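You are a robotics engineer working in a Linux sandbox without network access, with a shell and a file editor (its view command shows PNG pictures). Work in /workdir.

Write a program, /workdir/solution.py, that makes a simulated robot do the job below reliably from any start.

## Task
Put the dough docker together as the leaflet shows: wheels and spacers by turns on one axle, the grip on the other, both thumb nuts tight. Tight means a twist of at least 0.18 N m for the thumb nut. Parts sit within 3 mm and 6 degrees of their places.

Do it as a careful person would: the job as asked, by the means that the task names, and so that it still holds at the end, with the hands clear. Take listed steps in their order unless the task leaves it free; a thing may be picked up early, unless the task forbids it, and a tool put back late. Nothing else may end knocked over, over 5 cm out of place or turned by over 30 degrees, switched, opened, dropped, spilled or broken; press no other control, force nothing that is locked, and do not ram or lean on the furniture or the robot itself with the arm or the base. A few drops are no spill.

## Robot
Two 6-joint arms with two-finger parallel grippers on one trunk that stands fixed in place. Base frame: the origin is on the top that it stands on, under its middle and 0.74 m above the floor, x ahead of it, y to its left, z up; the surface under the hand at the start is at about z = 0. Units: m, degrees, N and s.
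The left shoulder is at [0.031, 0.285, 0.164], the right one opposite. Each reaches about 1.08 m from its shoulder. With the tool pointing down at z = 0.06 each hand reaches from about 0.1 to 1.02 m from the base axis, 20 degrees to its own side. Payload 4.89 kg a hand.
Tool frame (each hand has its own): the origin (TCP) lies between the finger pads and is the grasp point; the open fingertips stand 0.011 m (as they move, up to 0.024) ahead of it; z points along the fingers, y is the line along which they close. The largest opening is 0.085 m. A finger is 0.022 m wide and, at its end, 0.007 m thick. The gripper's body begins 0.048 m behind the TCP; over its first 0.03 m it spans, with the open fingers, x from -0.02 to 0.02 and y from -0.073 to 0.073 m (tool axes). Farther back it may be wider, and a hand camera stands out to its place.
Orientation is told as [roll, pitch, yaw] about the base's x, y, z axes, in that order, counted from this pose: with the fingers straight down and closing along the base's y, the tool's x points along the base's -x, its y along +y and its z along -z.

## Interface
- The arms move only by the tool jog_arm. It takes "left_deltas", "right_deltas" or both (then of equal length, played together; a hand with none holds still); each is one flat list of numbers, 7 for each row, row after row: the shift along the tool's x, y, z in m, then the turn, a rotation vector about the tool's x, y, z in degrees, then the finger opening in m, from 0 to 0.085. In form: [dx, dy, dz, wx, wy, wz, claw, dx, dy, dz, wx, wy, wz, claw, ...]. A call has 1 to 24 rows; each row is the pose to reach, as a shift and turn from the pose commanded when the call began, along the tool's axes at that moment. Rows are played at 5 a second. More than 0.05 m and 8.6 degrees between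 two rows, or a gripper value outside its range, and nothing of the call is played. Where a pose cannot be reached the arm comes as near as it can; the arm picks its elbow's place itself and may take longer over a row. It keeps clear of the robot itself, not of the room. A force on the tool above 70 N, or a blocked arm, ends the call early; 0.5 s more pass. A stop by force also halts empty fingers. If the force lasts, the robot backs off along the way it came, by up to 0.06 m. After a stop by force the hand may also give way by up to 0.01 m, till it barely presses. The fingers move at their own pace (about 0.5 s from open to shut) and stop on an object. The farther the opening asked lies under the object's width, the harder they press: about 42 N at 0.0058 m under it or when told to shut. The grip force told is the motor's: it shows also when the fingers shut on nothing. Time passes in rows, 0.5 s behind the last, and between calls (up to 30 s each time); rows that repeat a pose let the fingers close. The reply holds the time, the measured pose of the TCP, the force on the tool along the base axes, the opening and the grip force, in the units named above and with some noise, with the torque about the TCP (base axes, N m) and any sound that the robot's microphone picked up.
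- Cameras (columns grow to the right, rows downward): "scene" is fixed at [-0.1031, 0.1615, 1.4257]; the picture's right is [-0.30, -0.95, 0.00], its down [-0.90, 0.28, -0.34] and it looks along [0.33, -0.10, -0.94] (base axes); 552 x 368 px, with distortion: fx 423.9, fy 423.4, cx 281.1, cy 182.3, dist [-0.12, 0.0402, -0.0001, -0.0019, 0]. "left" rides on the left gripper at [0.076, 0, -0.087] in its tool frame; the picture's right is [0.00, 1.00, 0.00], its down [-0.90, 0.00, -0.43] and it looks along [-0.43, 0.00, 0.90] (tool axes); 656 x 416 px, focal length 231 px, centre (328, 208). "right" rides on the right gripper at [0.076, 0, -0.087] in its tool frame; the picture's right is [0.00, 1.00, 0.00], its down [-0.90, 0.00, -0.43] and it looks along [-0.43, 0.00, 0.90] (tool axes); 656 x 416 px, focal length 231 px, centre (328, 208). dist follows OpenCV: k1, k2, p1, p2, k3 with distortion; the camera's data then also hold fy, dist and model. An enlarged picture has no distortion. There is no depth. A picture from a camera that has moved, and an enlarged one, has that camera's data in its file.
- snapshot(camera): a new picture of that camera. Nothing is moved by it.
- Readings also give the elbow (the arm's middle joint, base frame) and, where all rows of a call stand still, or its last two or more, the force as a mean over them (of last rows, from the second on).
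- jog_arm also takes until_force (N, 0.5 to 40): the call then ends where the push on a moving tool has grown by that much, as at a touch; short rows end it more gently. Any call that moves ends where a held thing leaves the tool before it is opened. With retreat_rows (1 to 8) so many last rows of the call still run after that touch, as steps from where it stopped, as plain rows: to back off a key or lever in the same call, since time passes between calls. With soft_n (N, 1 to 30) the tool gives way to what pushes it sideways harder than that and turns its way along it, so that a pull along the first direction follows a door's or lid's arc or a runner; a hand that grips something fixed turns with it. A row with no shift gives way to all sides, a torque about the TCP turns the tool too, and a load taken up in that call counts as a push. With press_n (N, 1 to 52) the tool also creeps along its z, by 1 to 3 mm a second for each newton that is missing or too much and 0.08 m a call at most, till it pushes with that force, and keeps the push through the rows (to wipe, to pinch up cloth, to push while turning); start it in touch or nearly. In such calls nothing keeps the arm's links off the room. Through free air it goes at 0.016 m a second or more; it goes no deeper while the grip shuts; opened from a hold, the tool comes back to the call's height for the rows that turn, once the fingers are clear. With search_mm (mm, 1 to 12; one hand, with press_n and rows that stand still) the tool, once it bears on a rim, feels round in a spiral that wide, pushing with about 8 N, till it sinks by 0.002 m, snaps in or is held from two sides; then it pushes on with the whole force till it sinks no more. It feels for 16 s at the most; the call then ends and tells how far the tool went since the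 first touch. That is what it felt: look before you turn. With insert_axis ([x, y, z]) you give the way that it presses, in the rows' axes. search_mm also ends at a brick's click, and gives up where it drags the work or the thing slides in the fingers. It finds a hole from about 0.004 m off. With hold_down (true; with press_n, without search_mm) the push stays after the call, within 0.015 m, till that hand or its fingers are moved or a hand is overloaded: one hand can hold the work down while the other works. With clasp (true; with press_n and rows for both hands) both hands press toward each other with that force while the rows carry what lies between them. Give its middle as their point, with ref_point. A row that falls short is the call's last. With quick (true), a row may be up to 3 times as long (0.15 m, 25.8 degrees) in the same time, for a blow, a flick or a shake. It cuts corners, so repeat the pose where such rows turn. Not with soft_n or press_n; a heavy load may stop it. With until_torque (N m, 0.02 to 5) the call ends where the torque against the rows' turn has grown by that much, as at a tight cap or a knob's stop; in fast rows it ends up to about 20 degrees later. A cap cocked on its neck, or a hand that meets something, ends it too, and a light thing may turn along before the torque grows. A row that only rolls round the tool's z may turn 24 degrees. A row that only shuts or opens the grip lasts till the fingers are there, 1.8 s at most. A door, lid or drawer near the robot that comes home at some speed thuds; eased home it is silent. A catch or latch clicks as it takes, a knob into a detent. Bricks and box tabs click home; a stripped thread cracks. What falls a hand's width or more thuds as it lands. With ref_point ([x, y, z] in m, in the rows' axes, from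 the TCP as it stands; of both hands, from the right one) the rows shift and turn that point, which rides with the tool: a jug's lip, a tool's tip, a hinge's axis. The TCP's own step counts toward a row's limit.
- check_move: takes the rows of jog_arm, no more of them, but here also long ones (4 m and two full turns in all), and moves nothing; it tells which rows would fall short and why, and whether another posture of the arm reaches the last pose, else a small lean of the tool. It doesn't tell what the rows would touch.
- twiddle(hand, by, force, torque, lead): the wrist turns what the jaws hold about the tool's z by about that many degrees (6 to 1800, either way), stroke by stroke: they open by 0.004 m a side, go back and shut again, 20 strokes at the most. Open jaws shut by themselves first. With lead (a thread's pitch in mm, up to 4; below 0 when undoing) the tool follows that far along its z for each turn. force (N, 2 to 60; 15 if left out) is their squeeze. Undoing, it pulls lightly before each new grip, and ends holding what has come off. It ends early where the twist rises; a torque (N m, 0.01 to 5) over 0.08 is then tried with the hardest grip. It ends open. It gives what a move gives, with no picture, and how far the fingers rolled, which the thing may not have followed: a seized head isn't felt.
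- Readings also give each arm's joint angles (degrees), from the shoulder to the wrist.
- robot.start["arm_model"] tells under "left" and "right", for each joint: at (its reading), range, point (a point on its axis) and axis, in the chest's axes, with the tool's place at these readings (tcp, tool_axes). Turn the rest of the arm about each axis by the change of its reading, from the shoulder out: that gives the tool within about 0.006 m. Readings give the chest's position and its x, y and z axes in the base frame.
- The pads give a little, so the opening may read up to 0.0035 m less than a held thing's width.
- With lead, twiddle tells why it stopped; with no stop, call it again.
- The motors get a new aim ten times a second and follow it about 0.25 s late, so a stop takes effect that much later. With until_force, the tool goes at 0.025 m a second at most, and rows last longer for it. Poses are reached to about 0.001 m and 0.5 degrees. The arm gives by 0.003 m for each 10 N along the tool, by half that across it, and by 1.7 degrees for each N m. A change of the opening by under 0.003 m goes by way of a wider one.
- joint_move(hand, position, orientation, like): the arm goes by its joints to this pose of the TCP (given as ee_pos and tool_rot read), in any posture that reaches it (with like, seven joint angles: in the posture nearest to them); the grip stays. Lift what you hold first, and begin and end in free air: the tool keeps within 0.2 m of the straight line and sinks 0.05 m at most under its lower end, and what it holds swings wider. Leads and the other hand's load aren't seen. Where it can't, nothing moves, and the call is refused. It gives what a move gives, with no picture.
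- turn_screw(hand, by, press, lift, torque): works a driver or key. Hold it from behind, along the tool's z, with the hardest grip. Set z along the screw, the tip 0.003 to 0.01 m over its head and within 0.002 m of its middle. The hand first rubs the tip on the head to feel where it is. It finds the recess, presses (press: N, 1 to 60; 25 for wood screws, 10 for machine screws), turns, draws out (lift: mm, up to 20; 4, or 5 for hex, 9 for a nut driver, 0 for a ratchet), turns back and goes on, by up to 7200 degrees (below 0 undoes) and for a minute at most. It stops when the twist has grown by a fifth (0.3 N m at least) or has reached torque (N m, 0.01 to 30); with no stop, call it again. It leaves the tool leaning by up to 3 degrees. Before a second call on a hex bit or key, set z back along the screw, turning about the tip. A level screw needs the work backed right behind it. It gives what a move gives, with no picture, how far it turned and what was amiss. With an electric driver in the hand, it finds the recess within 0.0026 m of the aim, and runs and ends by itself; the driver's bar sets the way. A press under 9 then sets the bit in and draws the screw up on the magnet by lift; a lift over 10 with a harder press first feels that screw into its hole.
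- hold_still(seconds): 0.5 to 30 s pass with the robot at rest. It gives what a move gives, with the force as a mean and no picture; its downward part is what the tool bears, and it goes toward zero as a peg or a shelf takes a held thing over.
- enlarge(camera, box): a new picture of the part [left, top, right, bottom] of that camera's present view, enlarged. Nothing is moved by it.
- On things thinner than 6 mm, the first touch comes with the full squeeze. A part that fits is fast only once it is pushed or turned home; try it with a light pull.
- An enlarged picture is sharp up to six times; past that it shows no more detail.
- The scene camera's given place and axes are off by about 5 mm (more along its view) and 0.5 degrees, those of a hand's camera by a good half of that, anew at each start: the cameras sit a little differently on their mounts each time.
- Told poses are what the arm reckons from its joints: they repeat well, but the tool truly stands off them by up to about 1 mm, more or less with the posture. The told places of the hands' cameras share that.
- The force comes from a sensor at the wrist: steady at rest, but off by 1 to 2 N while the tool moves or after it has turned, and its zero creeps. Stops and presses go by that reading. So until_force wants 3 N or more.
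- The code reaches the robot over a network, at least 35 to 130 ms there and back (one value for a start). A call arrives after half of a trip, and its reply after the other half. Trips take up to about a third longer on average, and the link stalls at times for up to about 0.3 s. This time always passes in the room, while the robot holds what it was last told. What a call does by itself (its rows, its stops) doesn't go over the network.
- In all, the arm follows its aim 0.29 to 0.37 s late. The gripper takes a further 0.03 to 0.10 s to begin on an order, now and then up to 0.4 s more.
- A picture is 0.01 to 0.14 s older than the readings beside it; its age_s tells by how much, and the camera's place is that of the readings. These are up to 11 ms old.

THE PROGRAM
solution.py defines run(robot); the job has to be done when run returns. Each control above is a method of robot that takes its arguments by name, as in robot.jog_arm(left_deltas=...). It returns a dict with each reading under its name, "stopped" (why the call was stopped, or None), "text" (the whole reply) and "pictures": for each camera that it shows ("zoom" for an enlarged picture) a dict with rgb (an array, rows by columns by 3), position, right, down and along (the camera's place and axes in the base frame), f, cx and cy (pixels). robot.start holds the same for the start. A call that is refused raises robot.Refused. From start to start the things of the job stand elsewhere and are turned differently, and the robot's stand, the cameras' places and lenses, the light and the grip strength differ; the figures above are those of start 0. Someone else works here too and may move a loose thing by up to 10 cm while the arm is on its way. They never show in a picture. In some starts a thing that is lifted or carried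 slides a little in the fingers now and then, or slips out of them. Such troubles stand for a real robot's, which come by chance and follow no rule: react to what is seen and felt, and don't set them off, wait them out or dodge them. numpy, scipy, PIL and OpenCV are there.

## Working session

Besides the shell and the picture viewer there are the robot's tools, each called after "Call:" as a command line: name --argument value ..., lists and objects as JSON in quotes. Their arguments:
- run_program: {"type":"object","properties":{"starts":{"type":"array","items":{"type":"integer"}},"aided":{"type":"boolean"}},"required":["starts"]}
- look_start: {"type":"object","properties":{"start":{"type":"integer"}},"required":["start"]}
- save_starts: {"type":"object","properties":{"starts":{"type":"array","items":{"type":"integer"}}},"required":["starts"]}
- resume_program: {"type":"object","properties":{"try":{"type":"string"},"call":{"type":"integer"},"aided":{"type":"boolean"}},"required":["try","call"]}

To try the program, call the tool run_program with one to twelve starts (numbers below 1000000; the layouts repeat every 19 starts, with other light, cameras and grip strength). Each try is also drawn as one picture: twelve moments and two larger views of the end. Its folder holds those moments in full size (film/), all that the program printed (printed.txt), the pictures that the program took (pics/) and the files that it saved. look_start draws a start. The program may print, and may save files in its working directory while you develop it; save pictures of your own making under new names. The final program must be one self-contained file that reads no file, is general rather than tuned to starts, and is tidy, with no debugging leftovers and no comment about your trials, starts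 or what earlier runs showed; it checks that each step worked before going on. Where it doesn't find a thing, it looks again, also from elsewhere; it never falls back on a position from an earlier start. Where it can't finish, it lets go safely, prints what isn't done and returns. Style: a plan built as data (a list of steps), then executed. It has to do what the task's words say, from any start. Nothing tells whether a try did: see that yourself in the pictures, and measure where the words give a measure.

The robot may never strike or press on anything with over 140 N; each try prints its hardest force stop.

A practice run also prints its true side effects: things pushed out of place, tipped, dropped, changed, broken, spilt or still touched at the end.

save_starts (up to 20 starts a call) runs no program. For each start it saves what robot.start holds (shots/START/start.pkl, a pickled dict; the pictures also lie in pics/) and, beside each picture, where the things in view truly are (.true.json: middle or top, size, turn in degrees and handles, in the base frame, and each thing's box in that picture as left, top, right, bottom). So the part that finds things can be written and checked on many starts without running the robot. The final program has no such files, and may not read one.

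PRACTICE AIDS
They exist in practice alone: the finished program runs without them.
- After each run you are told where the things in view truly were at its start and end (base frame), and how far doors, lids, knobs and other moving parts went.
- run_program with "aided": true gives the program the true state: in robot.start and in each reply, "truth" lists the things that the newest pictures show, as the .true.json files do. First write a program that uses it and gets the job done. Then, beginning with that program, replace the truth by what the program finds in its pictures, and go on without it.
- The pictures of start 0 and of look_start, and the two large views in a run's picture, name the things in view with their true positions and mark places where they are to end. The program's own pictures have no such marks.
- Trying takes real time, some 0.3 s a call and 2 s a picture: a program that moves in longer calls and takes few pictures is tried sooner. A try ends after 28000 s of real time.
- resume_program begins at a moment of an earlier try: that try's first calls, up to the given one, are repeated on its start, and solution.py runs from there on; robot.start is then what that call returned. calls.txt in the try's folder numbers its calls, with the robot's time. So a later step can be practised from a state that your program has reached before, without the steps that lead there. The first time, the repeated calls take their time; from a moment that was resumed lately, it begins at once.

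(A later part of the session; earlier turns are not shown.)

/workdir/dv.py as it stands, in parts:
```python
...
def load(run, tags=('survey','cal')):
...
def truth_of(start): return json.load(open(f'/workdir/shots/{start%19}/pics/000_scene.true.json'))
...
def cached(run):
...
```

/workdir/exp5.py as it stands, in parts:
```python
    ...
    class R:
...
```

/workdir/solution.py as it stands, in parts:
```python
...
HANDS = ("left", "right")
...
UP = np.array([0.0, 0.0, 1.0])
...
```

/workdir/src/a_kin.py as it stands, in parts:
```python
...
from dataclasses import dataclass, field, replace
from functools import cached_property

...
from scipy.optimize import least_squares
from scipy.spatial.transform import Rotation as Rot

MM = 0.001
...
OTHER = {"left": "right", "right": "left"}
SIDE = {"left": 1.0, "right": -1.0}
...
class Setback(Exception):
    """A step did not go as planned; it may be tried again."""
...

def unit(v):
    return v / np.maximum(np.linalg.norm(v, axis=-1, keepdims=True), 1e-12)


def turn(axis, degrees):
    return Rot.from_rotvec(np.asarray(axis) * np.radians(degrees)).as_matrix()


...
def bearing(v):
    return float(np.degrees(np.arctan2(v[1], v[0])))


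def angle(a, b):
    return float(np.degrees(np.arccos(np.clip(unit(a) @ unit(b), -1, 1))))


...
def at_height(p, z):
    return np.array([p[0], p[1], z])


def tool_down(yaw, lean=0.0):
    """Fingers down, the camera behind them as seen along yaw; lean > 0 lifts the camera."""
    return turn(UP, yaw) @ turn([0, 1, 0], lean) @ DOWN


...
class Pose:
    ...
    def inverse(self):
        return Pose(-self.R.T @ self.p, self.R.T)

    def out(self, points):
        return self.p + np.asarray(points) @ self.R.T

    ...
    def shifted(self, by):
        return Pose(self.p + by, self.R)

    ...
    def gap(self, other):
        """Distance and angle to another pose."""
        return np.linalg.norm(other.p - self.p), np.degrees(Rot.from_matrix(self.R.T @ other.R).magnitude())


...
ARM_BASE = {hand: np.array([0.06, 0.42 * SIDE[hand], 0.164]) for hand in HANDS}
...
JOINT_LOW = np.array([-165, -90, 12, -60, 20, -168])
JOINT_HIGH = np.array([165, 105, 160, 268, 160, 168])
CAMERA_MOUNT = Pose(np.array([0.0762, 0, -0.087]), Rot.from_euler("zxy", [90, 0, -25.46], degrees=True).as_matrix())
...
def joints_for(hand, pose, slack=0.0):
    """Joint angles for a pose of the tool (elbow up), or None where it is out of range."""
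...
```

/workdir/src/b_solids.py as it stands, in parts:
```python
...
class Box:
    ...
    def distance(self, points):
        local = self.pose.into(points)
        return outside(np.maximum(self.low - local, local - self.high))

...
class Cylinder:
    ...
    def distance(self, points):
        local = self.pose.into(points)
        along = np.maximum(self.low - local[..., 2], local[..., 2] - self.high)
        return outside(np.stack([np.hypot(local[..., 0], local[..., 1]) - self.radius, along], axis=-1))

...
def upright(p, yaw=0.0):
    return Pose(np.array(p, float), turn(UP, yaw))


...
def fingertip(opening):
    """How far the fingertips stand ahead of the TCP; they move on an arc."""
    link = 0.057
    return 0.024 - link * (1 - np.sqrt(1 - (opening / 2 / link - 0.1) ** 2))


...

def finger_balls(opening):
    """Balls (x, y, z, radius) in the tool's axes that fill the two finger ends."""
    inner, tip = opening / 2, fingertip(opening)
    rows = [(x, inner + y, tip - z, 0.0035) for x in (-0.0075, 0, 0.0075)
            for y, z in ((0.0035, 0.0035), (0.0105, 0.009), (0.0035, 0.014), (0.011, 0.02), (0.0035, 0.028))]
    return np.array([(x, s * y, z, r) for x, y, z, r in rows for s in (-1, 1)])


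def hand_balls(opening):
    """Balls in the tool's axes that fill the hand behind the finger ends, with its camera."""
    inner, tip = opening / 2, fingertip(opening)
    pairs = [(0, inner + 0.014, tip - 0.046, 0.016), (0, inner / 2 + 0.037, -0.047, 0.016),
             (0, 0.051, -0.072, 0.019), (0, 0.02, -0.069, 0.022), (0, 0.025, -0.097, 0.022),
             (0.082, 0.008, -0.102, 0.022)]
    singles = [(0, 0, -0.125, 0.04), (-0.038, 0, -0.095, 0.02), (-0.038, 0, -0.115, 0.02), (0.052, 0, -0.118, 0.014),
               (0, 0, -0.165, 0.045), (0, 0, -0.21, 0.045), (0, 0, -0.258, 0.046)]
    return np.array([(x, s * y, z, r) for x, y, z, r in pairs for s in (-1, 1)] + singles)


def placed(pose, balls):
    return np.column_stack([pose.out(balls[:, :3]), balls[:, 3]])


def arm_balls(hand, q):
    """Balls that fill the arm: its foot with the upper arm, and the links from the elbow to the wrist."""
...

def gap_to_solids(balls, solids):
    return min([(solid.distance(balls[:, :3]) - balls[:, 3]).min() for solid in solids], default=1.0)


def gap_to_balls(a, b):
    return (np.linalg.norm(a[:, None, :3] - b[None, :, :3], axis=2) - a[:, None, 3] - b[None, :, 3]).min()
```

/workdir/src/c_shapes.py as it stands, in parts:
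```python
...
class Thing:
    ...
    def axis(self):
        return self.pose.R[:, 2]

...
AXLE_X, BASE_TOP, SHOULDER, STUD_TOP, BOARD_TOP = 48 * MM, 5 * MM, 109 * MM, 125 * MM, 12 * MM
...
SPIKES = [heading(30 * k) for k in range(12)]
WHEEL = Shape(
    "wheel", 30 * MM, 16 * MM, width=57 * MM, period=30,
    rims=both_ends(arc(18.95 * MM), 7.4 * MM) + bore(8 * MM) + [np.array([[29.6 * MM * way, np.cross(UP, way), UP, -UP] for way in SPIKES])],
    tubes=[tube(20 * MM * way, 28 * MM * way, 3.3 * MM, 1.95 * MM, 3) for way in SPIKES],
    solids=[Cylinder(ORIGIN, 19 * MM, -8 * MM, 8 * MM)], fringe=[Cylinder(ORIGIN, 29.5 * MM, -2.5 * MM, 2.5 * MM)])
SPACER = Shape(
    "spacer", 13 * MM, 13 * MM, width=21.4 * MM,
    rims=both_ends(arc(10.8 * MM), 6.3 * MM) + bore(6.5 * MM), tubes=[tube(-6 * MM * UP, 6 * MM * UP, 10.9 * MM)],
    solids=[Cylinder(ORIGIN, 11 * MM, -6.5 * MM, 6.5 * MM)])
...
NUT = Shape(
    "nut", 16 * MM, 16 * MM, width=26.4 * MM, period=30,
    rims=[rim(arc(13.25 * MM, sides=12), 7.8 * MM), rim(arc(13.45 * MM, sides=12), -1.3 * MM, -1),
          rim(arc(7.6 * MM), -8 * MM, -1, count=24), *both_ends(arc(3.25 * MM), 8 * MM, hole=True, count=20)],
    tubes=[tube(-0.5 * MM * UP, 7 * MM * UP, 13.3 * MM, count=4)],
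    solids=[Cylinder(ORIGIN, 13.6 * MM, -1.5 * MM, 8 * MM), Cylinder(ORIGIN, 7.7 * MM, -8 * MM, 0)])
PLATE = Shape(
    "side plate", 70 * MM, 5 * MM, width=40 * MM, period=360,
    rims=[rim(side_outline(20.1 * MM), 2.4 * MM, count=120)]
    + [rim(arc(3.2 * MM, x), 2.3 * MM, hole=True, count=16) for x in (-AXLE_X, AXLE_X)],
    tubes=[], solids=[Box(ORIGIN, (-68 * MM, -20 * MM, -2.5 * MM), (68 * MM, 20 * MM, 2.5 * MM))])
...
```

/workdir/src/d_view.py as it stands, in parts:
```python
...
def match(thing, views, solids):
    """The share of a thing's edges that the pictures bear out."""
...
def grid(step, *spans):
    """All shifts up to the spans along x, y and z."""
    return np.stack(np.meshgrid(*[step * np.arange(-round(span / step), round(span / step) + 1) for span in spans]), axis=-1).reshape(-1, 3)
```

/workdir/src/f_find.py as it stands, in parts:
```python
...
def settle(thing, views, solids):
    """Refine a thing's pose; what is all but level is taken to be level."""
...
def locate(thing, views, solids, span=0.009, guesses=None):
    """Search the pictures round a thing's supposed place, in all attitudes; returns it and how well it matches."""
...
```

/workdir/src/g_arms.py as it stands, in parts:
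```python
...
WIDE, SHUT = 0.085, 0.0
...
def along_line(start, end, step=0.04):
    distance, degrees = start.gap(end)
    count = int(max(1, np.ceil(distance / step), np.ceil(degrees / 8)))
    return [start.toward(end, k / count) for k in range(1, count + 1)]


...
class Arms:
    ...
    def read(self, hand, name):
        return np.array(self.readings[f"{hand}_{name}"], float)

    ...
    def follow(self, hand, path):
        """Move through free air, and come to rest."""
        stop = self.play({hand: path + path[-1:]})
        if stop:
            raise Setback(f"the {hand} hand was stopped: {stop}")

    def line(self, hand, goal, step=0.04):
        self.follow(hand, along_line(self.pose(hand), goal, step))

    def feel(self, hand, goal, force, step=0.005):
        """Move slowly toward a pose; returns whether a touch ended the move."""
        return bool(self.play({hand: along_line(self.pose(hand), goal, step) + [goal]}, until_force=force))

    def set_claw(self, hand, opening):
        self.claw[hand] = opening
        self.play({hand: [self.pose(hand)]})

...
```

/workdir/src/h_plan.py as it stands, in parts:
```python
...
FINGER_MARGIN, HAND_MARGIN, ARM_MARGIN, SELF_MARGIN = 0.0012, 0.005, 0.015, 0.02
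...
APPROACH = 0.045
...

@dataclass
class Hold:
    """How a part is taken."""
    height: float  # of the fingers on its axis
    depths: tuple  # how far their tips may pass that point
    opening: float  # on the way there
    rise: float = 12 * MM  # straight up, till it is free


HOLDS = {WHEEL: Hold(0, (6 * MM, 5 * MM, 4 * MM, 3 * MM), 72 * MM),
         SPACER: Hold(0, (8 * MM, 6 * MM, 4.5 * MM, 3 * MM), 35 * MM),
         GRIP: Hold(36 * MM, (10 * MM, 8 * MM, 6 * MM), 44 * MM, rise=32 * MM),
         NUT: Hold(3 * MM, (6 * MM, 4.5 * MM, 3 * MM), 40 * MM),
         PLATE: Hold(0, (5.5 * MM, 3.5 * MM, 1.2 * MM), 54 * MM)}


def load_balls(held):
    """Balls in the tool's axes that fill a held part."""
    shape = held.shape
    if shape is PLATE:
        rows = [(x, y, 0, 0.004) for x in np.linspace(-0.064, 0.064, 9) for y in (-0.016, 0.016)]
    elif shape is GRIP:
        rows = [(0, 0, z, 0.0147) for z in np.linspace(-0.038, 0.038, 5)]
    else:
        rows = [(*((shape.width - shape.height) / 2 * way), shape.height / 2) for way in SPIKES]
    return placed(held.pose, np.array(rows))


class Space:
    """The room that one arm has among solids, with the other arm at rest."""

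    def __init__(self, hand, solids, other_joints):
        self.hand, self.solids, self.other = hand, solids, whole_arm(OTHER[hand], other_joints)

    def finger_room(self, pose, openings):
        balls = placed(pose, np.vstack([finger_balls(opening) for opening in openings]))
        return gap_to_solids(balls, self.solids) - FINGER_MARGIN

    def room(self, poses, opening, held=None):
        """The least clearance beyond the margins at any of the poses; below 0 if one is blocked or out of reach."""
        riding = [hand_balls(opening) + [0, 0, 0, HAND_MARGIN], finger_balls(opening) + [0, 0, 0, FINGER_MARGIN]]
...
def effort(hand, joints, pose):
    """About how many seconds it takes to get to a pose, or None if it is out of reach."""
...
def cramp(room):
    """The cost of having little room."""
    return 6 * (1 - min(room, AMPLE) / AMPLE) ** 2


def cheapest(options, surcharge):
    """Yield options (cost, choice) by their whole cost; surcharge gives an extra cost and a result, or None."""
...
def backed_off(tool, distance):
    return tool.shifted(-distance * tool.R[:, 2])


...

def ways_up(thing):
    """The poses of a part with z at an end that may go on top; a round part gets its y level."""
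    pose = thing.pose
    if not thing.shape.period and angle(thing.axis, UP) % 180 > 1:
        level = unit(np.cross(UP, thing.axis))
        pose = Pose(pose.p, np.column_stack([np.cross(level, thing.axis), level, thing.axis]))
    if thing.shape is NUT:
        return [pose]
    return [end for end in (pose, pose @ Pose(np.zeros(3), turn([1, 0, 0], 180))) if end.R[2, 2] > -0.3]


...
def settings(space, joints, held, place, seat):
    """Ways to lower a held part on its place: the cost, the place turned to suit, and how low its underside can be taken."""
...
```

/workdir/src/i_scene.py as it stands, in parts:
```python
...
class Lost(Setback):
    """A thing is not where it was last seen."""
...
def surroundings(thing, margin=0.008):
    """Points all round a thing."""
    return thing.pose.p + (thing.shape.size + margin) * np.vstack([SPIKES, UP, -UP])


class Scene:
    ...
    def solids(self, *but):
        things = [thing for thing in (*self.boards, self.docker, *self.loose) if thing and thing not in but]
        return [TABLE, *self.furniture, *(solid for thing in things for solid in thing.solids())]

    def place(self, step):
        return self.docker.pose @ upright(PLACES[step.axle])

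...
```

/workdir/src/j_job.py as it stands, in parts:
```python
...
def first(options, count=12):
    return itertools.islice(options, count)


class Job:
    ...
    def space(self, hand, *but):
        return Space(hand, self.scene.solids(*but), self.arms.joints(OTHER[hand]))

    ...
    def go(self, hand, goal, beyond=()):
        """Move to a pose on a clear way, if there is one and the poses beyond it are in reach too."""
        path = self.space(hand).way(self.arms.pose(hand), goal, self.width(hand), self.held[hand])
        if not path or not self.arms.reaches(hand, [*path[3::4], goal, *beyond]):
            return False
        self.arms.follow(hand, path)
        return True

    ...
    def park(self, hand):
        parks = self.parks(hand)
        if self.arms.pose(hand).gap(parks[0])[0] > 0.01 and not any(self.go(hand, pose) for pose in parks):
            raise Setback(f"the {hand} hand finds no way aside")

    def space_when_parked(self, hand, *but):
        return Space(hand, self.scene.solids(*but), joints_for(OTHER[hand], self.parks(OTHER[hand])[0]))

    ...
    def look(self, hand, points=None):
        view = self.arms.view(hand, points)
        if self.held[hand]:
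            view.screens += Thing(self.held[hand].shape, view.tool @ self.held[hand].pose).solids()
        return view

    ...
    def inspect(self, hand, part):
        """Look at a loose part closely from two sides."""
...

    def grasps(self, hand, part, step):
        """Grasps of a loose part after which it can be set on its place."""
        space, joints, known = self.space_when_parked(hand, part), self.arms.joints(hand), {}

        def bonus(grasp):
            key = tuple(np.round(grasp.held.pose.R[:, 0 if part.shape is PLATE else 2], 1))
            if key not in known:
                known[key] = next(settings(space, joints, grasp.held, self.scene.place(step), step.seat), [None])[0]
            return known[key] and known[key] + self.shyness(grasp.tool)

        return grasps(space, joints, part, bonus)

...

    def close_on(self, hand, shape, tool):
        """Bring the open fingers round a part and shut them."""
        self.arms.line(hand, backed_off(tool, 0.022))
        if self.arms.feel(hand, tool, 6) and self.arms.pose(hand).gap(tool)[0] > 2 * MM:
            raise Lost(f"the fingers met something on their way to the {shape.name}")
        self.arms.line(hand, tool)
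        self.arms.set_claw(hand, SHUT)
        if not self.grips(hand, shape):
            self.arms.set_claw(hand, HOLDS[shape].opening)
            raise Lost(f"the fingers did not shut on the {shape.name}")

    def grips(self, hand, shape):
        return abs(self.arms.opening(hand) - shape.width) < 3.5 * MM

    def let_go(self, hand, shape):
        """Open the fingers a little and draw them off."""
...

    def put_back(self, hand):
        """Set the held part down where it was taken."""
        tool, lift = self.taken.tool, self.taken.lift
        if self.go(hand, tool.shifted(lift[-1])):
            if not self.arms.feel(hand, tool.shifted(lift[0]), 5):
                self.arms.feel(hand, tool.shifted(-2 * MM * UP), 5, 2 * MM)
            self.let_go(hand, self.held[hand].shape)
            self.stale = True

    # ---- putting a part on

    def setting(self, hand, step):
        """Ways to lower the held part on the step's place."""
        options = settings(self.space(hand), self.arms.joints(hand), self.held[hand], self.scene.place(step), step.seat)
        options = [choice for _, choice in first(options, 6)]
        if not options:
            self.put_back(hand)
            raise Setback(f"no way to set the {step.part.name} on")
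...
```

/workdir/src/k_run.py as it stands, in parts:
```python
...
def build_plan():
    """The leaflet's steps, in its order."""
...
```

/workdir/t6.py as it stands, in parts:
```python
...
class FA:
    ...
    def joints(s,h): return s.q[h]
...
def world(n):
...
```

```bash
        DEV['total'] = len(plan); DEV['done'] = st['done'] if RESUME else 0
    hook(Job, '__init__', h_init)
    def h_step(ok, job, step, robot):
        if ok:
            DEV['done'] += 1
            DEV['states'][DEV['done']] = dict(snapshot_state(job), call=DEV['calls'], done=DEV['done'], focus={h: job.arms.robot.start['pictures'][h]['f'] for h in HANDS})
    hook(globals(), 'carry_out', h_step)
STEPS = None
final_run = run
def run(robot):
    install(); t = time.time()
    try: final_run(Counted(robot))
    except Exception: traceback.print_exc(file=sys.stdout)
    say(f'end; cpu {time.process_time():.0f} real {time.time() - t:.0f}')
    pickle.dump(dict(log=DEV['log'], states=DEV['states']), open('dev.pkl', 'wb'))
E
cat > mk.sh <<'E'
#!/bin/bash
# mk.sh [final] | mk.sh dev [RUNDIR DONE] [STEPS]
cd /workdir
if [ "$1" = final ]; then cat src/[a-w]_*.py > solution.py; else
cat src/[a-x]_*.py > solution.py
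if [ -n "$2" ] && [ "$2" != - ]; then python3 - "$2" "$3" >> solution.py <<'P'
import sys,pickle,zlib,base64
st=pickle.load(open(sys.argv[1]+'/dev.pkl','rb'))['states'][int(sys.argv[2])]
print('RESUME =',repr(base64.b64encode(zlib.compress(pickle.dumps(st))).decode())); print('resume at call',st['call'],file=sys.stderr)
P
fi
[ -n "$4" ] && echo "STEPS = $4" >> solution.py
fi
python3 -c "import ast;ast.parse(open('solution.py').read())" && wc -l solution.py
E
chmod +x mk.sh
sed -i "s#src/\[a-w\]_\*.py#src/[a-x]_*.py#" dv.py
cat > t6.py <<'E'
from dv import *
# offline: choose / grasps / settings on surveyed layouts
class FA:
    def __init__(s): s.q={h:joints_for(h,pose_of(h,*PARKS[0])) for h in HANDS}; s.claw={h:WIDE for h in HANDS}
    def joints(s,h): return s.q[h]
    def pose(s,h): return forward(h,s.q[h])
def world(n):
    T=truth_of(n)['things']; sc=Scene(leaflet_solids(T)); W=from_truth(T)
    for t in W:
        if t.tilt>5 and t.tilt<170:
            if t.shape is GRIP: t.pose=Pose(t.pose.p,turn(UP,90)@t.pose.R@turn([0,1,0],90))
            elif t.shape is WHEEL:
                b=min([w for w in W if w.shape is BOARD],key=lambda w:np.linalg.norm(w.pose.p-t.pose.p)); l=b.pose.into(t.pose.p)[:2]/[.1,.125]; k=np.argmax(abs(l)); out=b.pose.R[:,k]*np.sign(l[k])
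                t.pose=Pose(t.pose.p,turn(np.cross(UP,out),t.tilt)@t.pose.R)
            else: t.pose=Pose(t.pose.p,t.pose.R@turn([0,1,0],t.tilt))
    sc.docker=[t for t in W if t.shape is FRAME][0]; sc.loose=[t for t in W if not t.shape.stands]
    sc.boards=with_rails([t for t in W if t.shape is BOARD],[t for t in W if t.shape is PLATE][0].pose.p)
    return sc
if __name__=='__main__':
  for n in eval(sys.argv[1]):
    job=Job.__new__(Job); job.arms=FA(); job.scene=world(n); job.failed=[]; job.held=dict.fromkeys(HANDS); out=[]; t=time.time()
    for step in build_plan():
        if step.action!='put_on': continue
        h,part=job.choose(step); g=next(job.grasps(h,part,step),None)
        if g:
            c,g=g; job.scene.loose.remove(part); sp=job.space_when_parked(h); c2,(pl,low)=next(settings(sp,job.arms.joints(h),g.held,job.scene.place(step),step.seat))
            out.append(f"{part.shape.name[:2]}{h[0].upper()} c{c:.0f} l{angle(g.held.axis,-UP):.0f} v{angle(g.tool.R[:,2],-UP):.0f} d{(low-step.seat)*1000:.0f}")
        else: out.append(f'{part.shape.name} NONE {part.pose.p*1000}'); job.scene.loose.remove(part)
        job.scene.put_on(step,step.seated())
        if step.part is NUT: out.append('roll '+'/'.join(str(np.subtract(*longest_roll(job.space_when_parked(hh),at_height(job.scene.place(step).p,.143),.036))) for hh in HANDS))
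    print(n,' | '.join(out),f'{time.time()-t:.0f}s',flush=True)
E
(timeout 550 python3 t6.py "range(0,19,2)" > tmp/a.txt 2>&1 & timeout 550 python3 t6.py "range(1,19,2)" > tmp/b.txt 2>&1; wait; cat tmp/a.txt tmp/b.txt)
```

```text
0 whL c4 l0 v0 d53 | spR c6 l0 v0 d35 | whL c4 l0 v0 d24 | spR c6 l0 v0 d5 | whL c3 l0 v0 d0 | spR c6 l0 v0 d0 | whL c6 l15 v15 d0 | grR c10 l30 v60 d0 | siR c4 l0 v0 d0 | nuR c4 l0 v0 d0 | roll 330/330 | nuR c3 l0 v0 d0 | roll 330/330 78s
2 whL c4 l0 v0 d53 | spL c6 l0 v0 d35 | whL c4 l0 v0 d24 | spacer NONE [ 255. -173.   19.] | whL c6 l15 v15 d0 | spacer NONE [ 242. -239.   19.] | wheel NONE [167. 346.  15.] | grR c4 l0 v0 d0 | siR c7 l15 v15 d0 | nuL c3 l0 v0 d0 | roll 330/0 | nuR c4 l0 v0 d0 | roll 246/186 56s
4 whL c5 l0 v0 d53 | spR c6 l0 v0 d35 | whL c4 l0 v0 d24 | spR c5 l0 v0 d5 | whL c3 l0 v8 d0 | spR c5 l0 v0 d0 | whL c11 l45 v28 d0 | grR c3 l0 v0 d0 | siR c4 l0 v0 d0 | nuR c3 l0 v0 d0 | roll 330/330 | nuR c4 l0 v0 d0 | roll 330/330 85s
6 whL c4 l0 v0 d53 | spR c7 l0 v0 d35 | whL c4 l0 v0 d24 | spR c6 l0 v0 d5 | whL c3 l0 v0 d0 | spacer NONE [ 208. -261.   10.] | whL c3 l0 v25 d0 | grR c3 l0 v0 d0 | siR c4 l0 v0 d0 | nuR c4 l0 v0 d0 | roll 330/330 | nuR c3 l0 v0 d0 | roll 330/330 66s
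Traceback (most recent call last):
  File "/workdir/t6.py", line 24, in <module>
    h,part=job.choose(step); g=next(job.grasps(h,part,step),None)
           ~~~~~~~~~~^^^^^^
  File "/workdir/src/j_job.py", line 190, in choose
    raise Lost(f"no {step.part.name} was found")
dv.Lost: no spacer was found
1 whL c5 l0 v0 d53 | spR c6 l0 v0 d35 | whL c4 l0 v0 d24 | spR c8 l15 v15 d0 | whL c6 l15 v15 d0 | spacer NONE [ 163. -107.   10.] | whL c10 l45 v19 d0 | grR c3 l0 v0 d0 | siR c4 l0 v0 d0 | nuR c3 l0 v0 d0 | roll 330/330 | nuR c4 l0 v0 d0 | roll 330/330 49s
3 whL c5 l0 v0 d53 | spR c6 l0 v0 d35 | whL c4 l0 v0 d24 | spR c5 l0 v0 d5 | whL c4 l0 v0 d0 | spR c8 l15 v15 d0 | whL c4 l0 v0 d0 | grR c3 l0 v0 d0 | siR c4 l0 v0 d0 | nuR c3 l0 v0 d0 | roll 330/330 | nuR c3 l0 v0 d0 | roll 330/330 91s
5 whL c4 l0 v0 d53 | spL c6 l0 v0 d35 | whL c4 l0 v0 d24 | spR c6 l0 v0 d5 | whL c5 l15 v15 d0 | spacer NONE [  93. -226.    7.] | wheel NONE [ 96. 259.   8.] | grR c3 l0 v0 d0 | siR c4 l0 v0 d0 | nuR c4 l0 v0 d0 | roll 330/330 | nuR c3 l0 v0 d0 | roll 330/330 56s
7 whL c5 l0 v0 d53 | spR c8 l15 v15 d5 | whL c4 l0 v0 d24 | spR c8 l15 v15 d0 | whL c6 l15 v16 d0 | spacer NONE [ 70. -30.   7.] | whL c6 l15 v15 d0 | grR c10 l30 v60 d0 | siR c4 l0 v0 d0 | nuR c3 l0 v0 d0 | roll 330/330 | nuR c4 l0 v0 d0 | roll 330/330 58s
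9 whL c5 l0 v0 d53 | spL c6 l0 v0 d35 | whL c4 l0 v0 d24 | spL c5 l0 v0 d5 | whL c3 l0 v29 d0 | spR c6 l0 v0 d0 | whL c6 l15 v22 d0 | grR c3 l0 v0 d0 | siR c4 l0 v0 d0 | nuR c4 l0 v0 d0 | roll 330/330 | nuR c4 l0 v0 d0 | roll 330/330 68s
11 whL c5 l0 v0 d53 | spR c6 l0 v0 d35 | whL c4 l0 v0 d24 | spR c8 l15 v15 d0 | whL c6 l15 v15 d0 | spR c18 l75 v32 d9 | whL c8 l30 v22 d0 | grR c3 l0 v0 d0 | siR c4 l0 v0 d0 | nuR c3 l0 v0 d0 | roll 330/330 | nuR c4 l0 v0 d0 | roll 330/330 53s
13 whL c5 l0 v20 d53 | spR c6 l0 v0 d35 | whL c4 l0 v0 d24 | spR c5 l0 v0 d5 | whL c3 l0 v0 d0 | spR c8 l15 v15 d0 | whL c6 l15 v15 d0 | grR c3 l0 v0 d0 | siR c3 l0 v0 d0 | nuR c3 l0 v0 d0 | roll 330/330 | nuR c3 l0 v0 d0 | roll 330/330 51s
15 whL c4 l0 v0 d53 | spL c6 l0 v0 d35 | whL c3 l0 v0 d24 | spR c6 l0 v0 d5 | whL c3 l0 v0 d0 | spR c6 l0 v0 d0 | wheel NONE [224. 382.  20.] | grR c4 l0 v0 d0 | siR c4 l0 v0 d0 | nuL c3 l0 v0 d0 | roll 330/330 | nuR c4 l0 v0 d0 | roll 330/330 58s
17 whL c4 l0 v0 d53 | spR c7 l0 v0 d35 | whL c4 l0 v0 d24 | spR c6 l0 v0 d5 | whL c3 l0 v23 d0 | spR c6 l0 v0 d0 | whL c6 l15 v15 d0 | grR c4 l0 v0 d0 | siR c5 l0 v0 d0 | nuL c3 l0 v0 d0 | roll 330/270 | nuR c4 l0 v0 d0 | roll 330/330 54s
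```

```bash
cd /workdir && ls src && cat > t7.py <<'E'
from t6 import *
import collections
def why(space,pose,opening):
    q=joints_for(space.hand,pose)
    if q is None: return 'reach'
    near,far=arm_balls(space.hand,q); hb=placed(pose,hand_balls(opening)+[0,0,0,HAND_MARGIN]); fb=placed(pose,finger_balls(opening)+[0,0,0,FINGER_MARGIN])
    d=dict(selfhand=gap_to_balls(hb,near)-HAND_MARGIN,selffar=gap_to_balls(far[-5:],near)-HAND_MARGIN,other=gap_to_balls(np.vstack([near,far,hb]),space.other)-SELF_MARGIN,
      near=gap_to_solids(near[3:],space.solids),far=gap_to_solids(far+[0,0,0,ARM_MARGIN],space.solids),hand=gap_to_solids(hb,space.solids),finger=gap_to_solids(fb,space.solids))
    k=min(d,key=d.get); return k if d[k]<0 else None
for n,xy in eval(sys.argv[1]):
    job=Job.__new__(Job); job.arms=FA(); job.scene=world(n); job.failed=[]; job.held=dict.fromkeys(HANDS)
    part=min(job.scene.loose,key=lambda t:np.linalg.norm(t.pose.p[:2]*1000-xy)); shape=part.shape; hold=HOLDS[shape]
    step=[s for s in build_plan() if s.part is shape][0]
    for h in HANDS:
        sp=job.space_when_parked(h,part); C=collections.Counter()
        for P in ways_up(part):
            for spin in (range(15,360,30) if shape.period else range(0,360,15)):
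                for lean in range(-90,91,15):
                    tool=P@Pose(hold.height*UP,tool_down(spin,lean))
                    if angle(tool.R[:,2],-UP)>=62: continue
                    pose=backed_off(tool,fingertip(shape.width)-hold.depths[-1])
                    w=why(sp,pose,hold.opening) or why(sp,backed_off(pose,APPROACH),hold.opening)
                    if not w:
                        held=Thing(shape,pose.inverse()@P)
                        if gap_to_solids(placed(pose,hand_balls(shape.width)),part.solids())<0: w='own'
                        else: w=f'ok{lean}'+('' if next(settings(sp,job.arms.joints(h),held,job.scene.place(step),step.seat),None) else 'noset')
                    C[w]+=1
        print(n,shape.name,xy,h,dict(C))
E
python3 t7.py "[(2,(255,-173)),(2,(167,346)),(6,(208,-261)),(1,(163,-107)),(5,(93,-226)),(5,(96,259)),(7,(70,-30)),(15,(224,382))]"
```

```text
a_kin.py
b_solids.py
c_shapes.py
d_view.py
e_calibrate.py
f_find.py
g_arms.py
h_plan.py
i_scene.py
j_job.py
k_run.py
x_dev.py
2 spacer (255, -173) left {'far': 18, 'other': 71, 'ok0': 15, 'ok15': 12, 'finger': 34, 'hand': 33, 'reach': 21, 'ok-15': 12}
2 spacer (255, -173) right {'hand': 35, 'finger': 53, 'ok-15noset': 19, 'ok0noset': 23, 'ok15noset': 21, 'reach': 63, 'far': 2}
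2 wheel (167, 346) left {'reach': 80, 'ok-45': 1, 'hand': 2, 'selfhand': 7, 'finger': 6}
2 wheel (167, 346) right {'other': 78, 'reach': 18}
6 spacer (208, -261) left {'other': 79, 'far': 8, 'finger': 5, 'reach': 24, 'hand': 24}
6 spacer (208, -261) right {'reach': 67, 'finger': 39, 'hand': 32, 'selfhand': 2}
1 spacer (163, -107) left {'finger': 25, 'other': 31, 'far': 16, 'hand': 35, 'reach': 33}
1 spacer (163, -107) right {'finger': 43, 'reach': 39, 'ok-90noset': 2, 'far': 16, 'hand': 38, 'ok90': 2}
5 spacer (93, -226) left {'hand': 11, 'other': 154, 'far': 32, 'reach': 19}
5 spacer (93, -226) right {'reach': 139, 'finger': 43, 'hand': 20, 'far': 9, 'selfhand': 5}
5 wheel (96, 259) left {'hand': 6, 'ok-45': 2, 'reach': 79, 'selfhand': 5, 'far': 4, 'ok-30': 3, 'ok-15': 1, 'ok45': 4, 'finger': 1, 'ok30': 3}
5 wheel (96, 259) right {'hand': 3, 'far': 11, 'other': 81, 'reach': 13}
7 spacer (70, -30) left {'hand': 131, 'far': 39, 'finger': 7, 'reach': 25, 'other': 14}
7 spacer (70, -30) right {'far': 24, 'hand': 139, 'finger': 9, 'reach': 42, 'other': 2}
15 wheel (224, 382) left {'reach': 77, 'selfhand': 6, 'ok45': 5, 'finger': 5, 'hand': 4, 'ok-30': 3, 'ok-45': 1, 'ok-15': 2, 'ok30': 4, 'far': 1}
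15 wheel (224, 382) right {'other': 64, 'reach': 32, 'far': 9, 'hand': 2, 'finger': 1}
```

```bash
cd /workdir && python3 - <<'E'
import pickle
s=pickle.load(open('shots/0/start.pkl','rb'))
for h in('left','right'):
    m=s['arm_model'][h]
    print(h,[k for k in m])
    for j in m['joints']: print('  ',j)
E
cat > t8.py <<'E'
from dv import *
for r in ('runs/012_start39','runs/012_start46','runs/012_start49'):
    S,c=cached(r)
    for k in range(12,len(S),2):
        t=S[k]['truth']
        if t['name']=='spacer' and 20<t['tilt']<160:
            th=Thing(SPACER,upright(t['centre'])); V=[S[k]['view'],S[k+1]['view']]
            f,m=locate(th,V,[]); print(r,t['centre'],t['yaw'],t['tilt'],f.pose.p*1000,f.axis.round(2).tolist(),bearing(f.axis),m)
for n in (1,6,8,11,18):
    for t in truth_of(n)['things']:
        if t['name'] in('spacer','thumb nut') and 20<t['tilt']<160: print(n,t)
E
python3 t8.py
```

```text
left ['at', 'range', 'point', 'axis', 'slides', 'tcp', 'tool_axes']
runs/012_start39 [0.163, -0.107, 0.01] -64.0 90 [ 163.02 -107.36   10.65] [0.89, 0.45, 0.01] 26.5179185736359 0.9170169636664169
runs/012_start46 [0.269, -0.094, 0.01] -12.0 90 [269.26 -93.45  10.42] [0.21, 0.98, 0.02] 77.96180556814525 0.9161440735271282
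runs/012_start49 [0.224, -0.108, 0.012] 24.0 46 [ 224.46 -108.29   11.62] [-0.7, 0.02, 0.71] 178.32077770837446 0.9375588030978977
1 {'name': 'spacer', 'centre': [0.163, -0.107, 0.01], 'size': [0.022, 0.021, 0.013], 'yaw': -64.0, 'tilt': 90, 'foot_top_z': [-0.004, 0.025], 'box': [299, 228, 307, 234]}
6 {'name': 'spacer', 'centre': [0.208, -0.261, 0.01], 'size': [0.022, 0.021, 0.013], 'yaw': 91.0, 'tilt': 90, 'foot_top_z': [-0.004, 0.025], 'box': [371, 209, 379, 216]}
8 {'name': 'spacer', 'centre': [0.269, -0.094, 0.01], 'size': [0.022, 0.021, 0.013], 'yaw': -12.0, 'tilt': 90, 'foot_top_z': [-0.003, 0.024], 'box': [281, 181, 286, 188]}
11 {'name': 'spacer', 'centre': [0.224, -0.108, 0.012], 'size': [0.022, 0.021, 0.013], 'yaw': 24.0, 'tilt': 46, 'foot_top_z': [-0.002, 0.026], 'box': [303, 262, 312, 271]}
18 {'name': 'thumb nut', 'centre': [0.288, 0.03, 0.012], 'size': [0.027, 0.027, 0.016], 'yaw': -156.0, 'tilt': 61, 'foot_top_z': [-0.006, 0.031], 'box': [285, 200, 293, 210]}Traceback (most recent call last):
  File "<stdin>", line 6, in <module>
KeyError: 'joints'
```

```bash
cd /workdir && python3 - <<'E'
import pickle,numpy as np
s=pickle.load(open('shots/0/start.pkl','rb'))
m=s['arm_model']['left']
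print(np.array(m['range']).round(0).tolist(), m['at'])
E
cat t_kin.py | head -50; grep -n "check_move" -r runs/*/printed.txt | head -3; grep -h "skip" runs/012_*/printed.txt | head -20
```

```text
[[-170.0, 170.0], [-95.0, 112.0], [0.0, 0.0], [2.0, 164.0], [-66.0, 273.0], [-170.0, 170.0], [-175.0, 175.0]] [12.1, 3.76, 0.0, 99.13, 102.93, 90.05, 12.11]
import sys,pickle; sys.path.insert(0,'src')
from a_kin import *
np.set_printoptions(suppress=True,linewidth=150,precision=2)
S=pickle.load(open('runs/004_start0/views.pkl','rb'))
for s in S[::3]:
    P=Pose(*s['pose']); q=joints_for(s['hand'],P); 
    print(s['hand'],q-np.delete(s['q'],2),forward(s['hand'],q).gap(P), (forward(s['hand'],np.delete(s['q'],2)).p-P.p)*1000)
skip spacer True [ 0.225 -0.267  0.123]
skip spiked wheel True [0.237 0.214 0.125]
```

```bash
cd /workdir && python3 - <<'E'
p='src/b_solids.py'; s=open(p).read()
a=s.index('def gap_to_solids'); b=s.index('def gap_to_balls')
s=s[:a]+'''def gap_to_solids(balls, solids, most=0.03):
    """The least distance between balls and solids, up to most."""
    centres, radii = (np.array(column) for column in zip(*(solid.ball for solid in solids)))
    near = cdist(centres, balls[:, :3]) - radii[:, None] - balls[:, 3] < most
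    return min([most] + [(solids[k].distance(balls[near[k], :3]) - balls[near[k], 3]).min() for k in np.flatnonzero(near.any(axis=1))])


def gap_to_balls(a, b):
    return (cdist(a[:, :3], b[:, :3]) - a[:, None, 3] - b[None, :, 3]).min()
'''
s=s.replace('''            for y, z in ((0.0035, 0.0035), (0.0105, 0.009), (0.0035, 0.014), (0.011, 0.02), (0.0035, 0.028))]
''','''            for y, z in ((0.0035, 0.0035), (0.0105, 0.009), (0.0035, 0.014), (0.011, 0.02), (0.0035, 0.028))]
    rows += [(x, inner + y, tip - 0.001, 0.001) for x in (-0.01, 0.01) for y in (0.001, 0.006)]
''')
s=s.replace("def finger_balls(opening):","@cache\ndef finger_balls(opening):").replace("def hand_balls(opening):","@cache\ndef hand_balls(opening):")
open(p,'w').write(s)
p='src/a_kin.py'; s=open(p).read()
s=s.replace("from functools import cached_property","from functools import cache, cached_property")
s=s.replace("from scipy.spatial.transform","from scipy.spatial.distance import cdist\nfrom scipy.spatial.transform")
s=s.replace("JOINT_HIGH = np.array([165, 105, 160,","JOINT_HIGH = np.array([165, 105, 161,")
s=s.replace('''def unit(v):
''','''def cross(a, b):
    return np.array([a[1] * b[2] - a[2] * b[1], a[2] * b[0] - a[0] * b[2], a[0] * b[1] - a[1] * b[0]])


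def unit(v):
''') if False else s
open(p,'w').write(s)

p='src/h_plan.py'; s=open(p).read()
a=s.index('@dataclass\nclass Grasp'); b=s.index('def ways_up')
s=s[:a]+'''@dataclass
class Grasp:
    tool: Pose
    opening: float  # of the fingers on their way there
    held: Thing  # the part in the tool's axes
    lift: list  # the shifts of the tool that take it away


def finger_places(space, tool, shape, slide):
    """Places near a pose of the tool where the fingers have room round a part: cost, pose and opening, the best first."""
    hold = HOLDS[shape]
    places = [(500 * (hold.depths[0] - depth) + 150 * abs(aside) + 200 * (hold.opening - opening), depth, aside, opening)
              for depth in hold.depths for aside in {0, slide, -slide} for opening in (hold.opening, shape.width + 8 * MM)]
    for cost, depth, aside, opening in sorted(places):
        pose = Pose(tool.out([aside, 0, depth - fingertip(shape.width)]), tool.R)
        if space.finger_room(pose, (shape.width, opening)) >= 0:
            yield cost, pose, opening


def lifts(space, tool, shape):
    """Clear ways out with a part: straight up at first, then up, back or away from the arm's foot."""
    outward = unit(at_height(tool.p - ARM_BASE[space.hand], 0))
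    for way in (UP, -tool.R[:, 2], unit(outward + UP), unit(outward + 0.3 * UP)):
        lift = [HOLDS[shape].rise * UP + distance * way for distance in (0, 0.015, 0.04, 0.07)]
        if space.room([tool.shifted(shift) for shift in lift], shape.width) >= 0:
            yield lift


def grasps(space, joints, thing, bonus):
    """Ways to take a part, the cheapest first; bonus prices a grasp for what follows, or rules it out."""
    shape, options = thing.shape, []
    for part, lean in itertools.product(ways_up(thing), range(-90, 91, 15)):
        by_one_spike = shape is WHEEL and abs(lean) > 15  # a leaning pad is too short for two
        spins = (0, 180) if shape is PLATE else range(0 if by_one_spike else 15, 375, int(shape.period) or 15)
        for spin in spins:
            tool = part @ Pose(HOLDS[shape].height * UP, tool_down(spin, lean))
            seconds = effort(space.hand, joints, tool) if angle(tool.R[:, 2], -UP) < 62 else None
            slide = 6 * MM if by_one_spike or shape in (SPACER, NUT) else 0
            options.append((seconds and 0.4 * seconds + abs(lean) / 7 + (lean < 0), (part, tool, slide)))

    def surcharge(choice):
        part, tool, slide = choice
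        if space.room([backed_off(tool, 0.03)], shape.width) < -0.01:
            return None
        for cost, pose, opening in itertools.islice(finger_places(space, tool, shape, slide), 2):
            own = gap_to_solids(placed(pose, hand_balls(shape.width)), thing.solids())
            if min(own, space.room([backed_off(pose, back) for back in np.linspace(0, APPROACH, 5)], opening)) >= 0:
                grasp = Grasp(pose, opening, Thing(shape, pose.inverse() @ part), next(lifts(space, pose, shape), None))
                extra = grasp.lift and bonus(grasp)
                if extra is not None:
                    return cost + extra + cramp(2 * space.room([backed_off(pose, 0.006).shifted(0.006 * UP)], opening)), grasp
        return None

    return cheapest(options, surcharge)


'''+s[b:]
s=s.replace("range(0 if by_one_spike else 15, 375, int(shape.period) or 15)","np.arange(0, 360, shape.period or 15) + (0 if by_one_spike else 15)")
s+='''

def free_spots(solids, radius):
    """Points on flat, free ground where both hands get to, the nearest to the middle first."""
    patch = np.vstack([np.zeros(3), *(share * radius * np.array(SPIKES) for share in (0.5, 1))])
    spots = []
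    for spot in sorted(grid(0.02, 0.12, 0.2, 0) + [0.3, 0, 0], key=lambda spot: np.hypot(spot[0] - 0.3, spot[1])):
        for ground in (0, BOARD_TOP):
            gaps = np.min([solid.distance(at_height(spot, ground + 0.004) + patch) for solid in solids], axis=0)
            if np.all(np.abs(gaps - 0.004) < MM) and gap_to_solids(np.array([[*spot[:2], 0.12, 0.08]]), solids) > 0:
                spots.append(at_height(spot, ground))
    return spots


def layings(space, joints, grasp, spots):
    """Poses of the tool that lay the held part down on one of the spots, as nearly upright as may be."""
    shape, options = grasp.held.shape, []
    for spot, yaw, pivot in itertools.product(spots, range(0, 360, 30), range(-120, 121, 30)):
        R = turn(UP, yaw) @ grasp.tool.R @ turn([0, 1, 0], pivot)
        tilt = angle(R @ grasp.held.axis, UP)
        rest = shape.height / 2 * abs(np.cos(np.radians(tilt))) + shape.width / 2 * np.sin(np.radians(tilt))
        tool = Pose(spot + (rest + 2 * MM) * UP - R @ grasp.held.pose.p, R)
        if angle(R[:, 2], -UP) < 62 and (pivot == 0 or shape is not PLATE):
            seconds = effort(space.hand, joints, tool)
            options.append((seconds and 0.4 * seconds + (tilt if shape is NUT else min(tilt, 180 - tilt)) / 10, tool))

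    def surcharge(tool):
        poses = [tool, backed_off(tool, APPROACH), tool.shifted(0.05 * UP)]
        return (0, tool) if space.room(poses, shape.width + 0.01) >= 0 else None

    return cheapest(options, surcharge)
'''
open(p,'w').write(s)

p='src/j_job.py'; s=open(p).read()
a=s.index('    def grasps(self'); b=s.index('    def close_on(')
s=s[:a]+'''    def grasps(self, hand, part, sequel):
        """Grasps of a loose part; sequel gives the ways to go on from a grasp, each with its cost."""
        space, joints, costs = self.space_when_parked(hand, part), self.arms.joints(hand), {}

        def bonus(grasp):
            key = tuple(np.round(grasp.held.pose.R[:, 0 if part.shape is PLATE else 2], 1))
            if key not in costs:
                costs[key] = next(sequel(space, joints, grasp), [None])[0]
            shyness = sum(4 for pose in self.failed if np.all(np.less(pose.gap(grasp.tool), (0.02, 25))))
            return costs[key] and costs[key] + shyness

        return (grasp for _, grasp in grasps(space, joints, part, bonus))

    def grasps_for(self, hand, part, step):
        """Grasps after which a part can be set on its place."""
        return self.grasps(hand, part, lambda space, joints, grasp: settings(space, joints, grasp.held, self.scene.place(step), step.seat))

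    def choose(self, step):
        """A hand and a loose part for a step: the flattest part that a hand on its side can take and set on, if any."""
        def awkwardness(choice):
            hand, part = choice
            return max(0, -SIDE[hand] * part.pose.p[1]) + 0.1 * (1 - abs(part.axis[2]))

        choices = sorted(((hand, part) for part in self.scene.loose if part.shape is step.part for hand in HANDS), key=awkwardness)
        if not choices:
            raise Lost(f"no {step.part.name} was found")
        return next((choice for choice in choices if any(self.grasps_for(*choice, step))), choices[0])

    def take(self, step):
        """Get a part for a step into a hand; one that can't be set on from where it lies is laid elsewhere first."""
        for _ in range(3):
            hand, part = self.choose(step)
            self.park(OTHER[hand])
            self.arms.claw[hand] = WIDE
            views = self.inspect(hand, part)
            if self.pick(hand, part, views, self.grasps_for(hand, part, step)):
                return hand
            self.lay_elsewhere(hand, part, views)
        raise Setback(f"no way to take a {step.part.name}")

    def lay_elsewhere(self, hand, part, views):
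        spots = free_spots(self.scene.solids(part), part.shape.size + 0.022)[:3]
        if not self.pick(hand, part, views, self.grasps(hand, part, lambda *grasp: layings(*grasp, spots))):
            raise Setback(f"no way to grasp the {part.shape.name}")
        for _, tool in first(layings(self.space(hand), self.arms.joints(hand), self.taken, spots)):
            if self.go(hand, tool.shifted(0.05 * UP), [tool]):
                return self.set_down(hand, tool)
        self.put_back(hand)

    def pick(self, hand, part, views, options):
        """Take up an inspected part by the first of the grasps that the hand gets to; returns whether there was one."""
        for grasp in first(options):
            self.arms.claw[hand] = grasp.opening
            if self.go(hand, backed_off(grasp.tool, APPROACH), [grasp.tool, grasp.tool.shifted(grasp.lift[-1])]):
                break
        else:
            return False
        self.failed.append(grasp.tool)
        solids, view = self.scene.solids(part), self.look(hand, surroundings(part))
        found = settle(part, views + [view], solids)
        if match(found, [view], solids) < LIKELY:
            raise Lost(f"the {part.shape.name} has been moved")
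        grasp.tool = found.pose @ part.pose.inverse() @ grasp.tool
        self.close_on(hand, part.shape, grasp.tool)
        self.scene.loose.remove(part)
        self.held[hand], self.taken = Thing(part.shape, self.arms.pose(hand).inverse() @ grasp.tool @ grasp.held.pose), grasp
        self.arms.follow(hand, along_line(self.arms.pose(hand), grasp.tool.shifted(grasp.lift[0]), 0.008)
                         + [grasp.tool.shifted(shift) for shift in grasp.lift[1:]])
        self.failed.pop()
        return True

'''+s[b:]
s=s.replace('''        self.arms.set_claw(hand, SHUT)
        if not self.grips(hand, shape):
            self.arms.set_claw(hand, HOLDS[shape].opening)
''','''        opening = self.arms.claw[hand]
        self.arms.set_claw(hand, SHUT)
        if not self.grips(hand, shape):
            self.arms.set_claw(hand, opening)
''')
a=s.index('    def put_back('); b=s.index('    # ---- putting a part on')
s=s[:a]+'''    def set_down(self, hand, tool):
        """Lower the held part from above a pose of the tool till it touches, and leave it there."""
        held = self.held[hand]
        if not self.arms.feel(hand, tool.shifted(8 * MM * UP), 5):
            self.arms.feel(hand, tool.shifted(-2 * MM * UP), 5, 2 * MM)
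        self.scene.loose.append(Thing(held.shape, self.arms.pose(hand) @ held.pose))
        self.let_go(hand, held.shape)

    def put_back(self, hand):
        """Set the held part down where it was taken."""
        tool, lift = self.taken.tool, self.taken.lift
        if self.go(hand, tool.shifted(lift[-1])):
            self.arms.line(hand, tool.shifted(lift[0]), 0.015)
            self.set_down(hand, tool)

'''+s[b:]
open(p,'w').write(s)

p='t6.py'; s=open(p).read()
s=s.replace("else: t.pose=Pose(t.pose.p,t.pose.R@turn([0,1,0],t.tilt))","else: t.pose=Pose(t.pose.p+.0005*UP,turn(UP,90 if t.tilt>80 else 154 if t.shape is SPACER else 0)@t.pose.R@turn([0,1,0],t.tilt))")
a=s.index("        h,part=job.choose"); b=s.index("        job.scene.put_on")
s=s[:a]+'''        h,part=job.choose(step); g=next(job.grasps_for(h,part,step),None); pre=''
        if not g:
            spots=free_spots(job.scene.solids(part),part.shape.size+.022)[:3]
            g0=next(job.grasps(h,part,lambda *g: layings(*g,spots)),None)
            if g0:
                _,tool=next(layings(job.space_when_parked(h,part),job.arms.joints(h),g0,spots)); pre=f'RELAY{h[0]} {part.pose.p[:2]*1000} v{angle(g0.tool.R[:,2],-UP):.0f} '
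                part.pose=(tool@g0.held.pose).shifted(-.002*UP); h,part=job.choose(step); g=next(job.grasps_for(h,part,step),None)
        job.scene.loose.remove(part)
        if g:
            sp=job.space_when_parked(h); c2,(pl,low)=next(settings(sp,job.arms.joints(h),g.held,job.scene.place(step),step.seat)); l,v=angle(g.held.axis,-UP),angle(g.tool.R[:,2],-UP)
            out.append(pre+f"{part.shape.name[:2]}{h[0].upper()}"+(f" l{l:.0f} v{v:.0f} d{(low-step.seat)*1000:.0f} x{g.held.pose.p[0]*1000:.0f}" if l+v>1 else '')+(' narrow' if g.opening<HOLDS[part.shape].opening else ''))
        else: out.append(pre+f'{part.shape.name} NONE {part.pose.p*1000}')
'''+s[b:]
s=s.replace("        if step.part is NUT: out","        if 0: out")
open(p,'w').write(s)
E
(timeout 570 python3 t6.py "range(0,19,2)" > tmp/a.txt 2>&1 & timeout 570 python3 t6.py "range(1,19,2)" > tmp/b.txt 2>&1; wait; cat tmp/a.txt tmp/b.txt)
```

```text
0 whL | spR | whL | spR | whL | spR | whL | grR l30 v60 d0 x18 | siR | nuR | nuR 21s
2 whL | spR l30 v30 d0 x6 | whL | spL | whL | spR l30 v30 d0 x6 | whL l60 v38 d0 x-6 | grR | siR l15 v15 d0 x-0 | nuL | nuR 27s
4 whL | spR | whL | spR | whL l0 v8 d0 x0 | spR | whL l45 v22 d0 x-0 | grR | siR | nuR | nuR 25s
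6 whL | spR | whL | spR | whL | spR l75 v15 d14 x-6 | whL l0 v25 d0 x-0 | grR | siR | nuR | nuR 22s
Traceback (most recent call last):
  File "/workdir/t6.py", line 24, in <module>
    h,part=job.choose(step); g=next(job.grasps_for(h,part,step),None); pre=''
           ~~~~~~~~~~^^^^^^
  File "/workdir/src/j_job.py", line 190, in choose
    raise Lost(f"no {step.part.name} was found")
dv.Lost: no spacer was found
1 whL l15 v15 d38 x0 | spR | whL | spR | whL | spR l75 v15 d5 x-6 | whL l30 v17 d0 x0 | grR | siR | nuR | nuR 23s
3 whL | spR | whL | spR | whL | spR l15 v15 d0 x0 | whL | grR | siR | nuR | nuR 25s
5 whL | spR l15 v15 d5 x0 narrow | whL l15 v15 d14 x0 | spL | whL | spR | whL l30 v30 d0 x-6 | grR | siR | nuR | nuR 20s
7 whL l15 v15 d38 x-0 | spR l30 v30 d0 x-6 | whL | spR l15 v15 d0 x-0 | whL | spR l15 v15 d0 x0 | whL l15 v16 d0 x-0 | grR l30 v60 d0 x18 | siR | nuR | nuR 19s
9 whL | spL | whL | spL | whL l15 v22 d0 x0 | spR | whL l0 v29 d0 x0 | grR | siR | nuR | nuR 24s
11 whL | spR | whL | spR l15 v15 d0 x0 | whL | spR l0 v46 d0 x0 | whL l30 v21 d0 x0 | grR | siR | nuR | nuR 22s
13 whL l15 v15 d38 x0 | spR | whL | spR | whL | spR l15 v15 d0 x0 | whL l0 v20 d0 x0 | grR | siR | nuR | nuR 22s
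15 whL l30 v30 d0 x-6 | spL | whL | spR | whL | spR | whL | grR | siR | nuL | nuR 18s
17 whL l15 v15 d38 x-0 | spR | whL | spR | whL | spR | whL l0 v23 d0 x0 | grR | siR | nuL | nuR 22s
```

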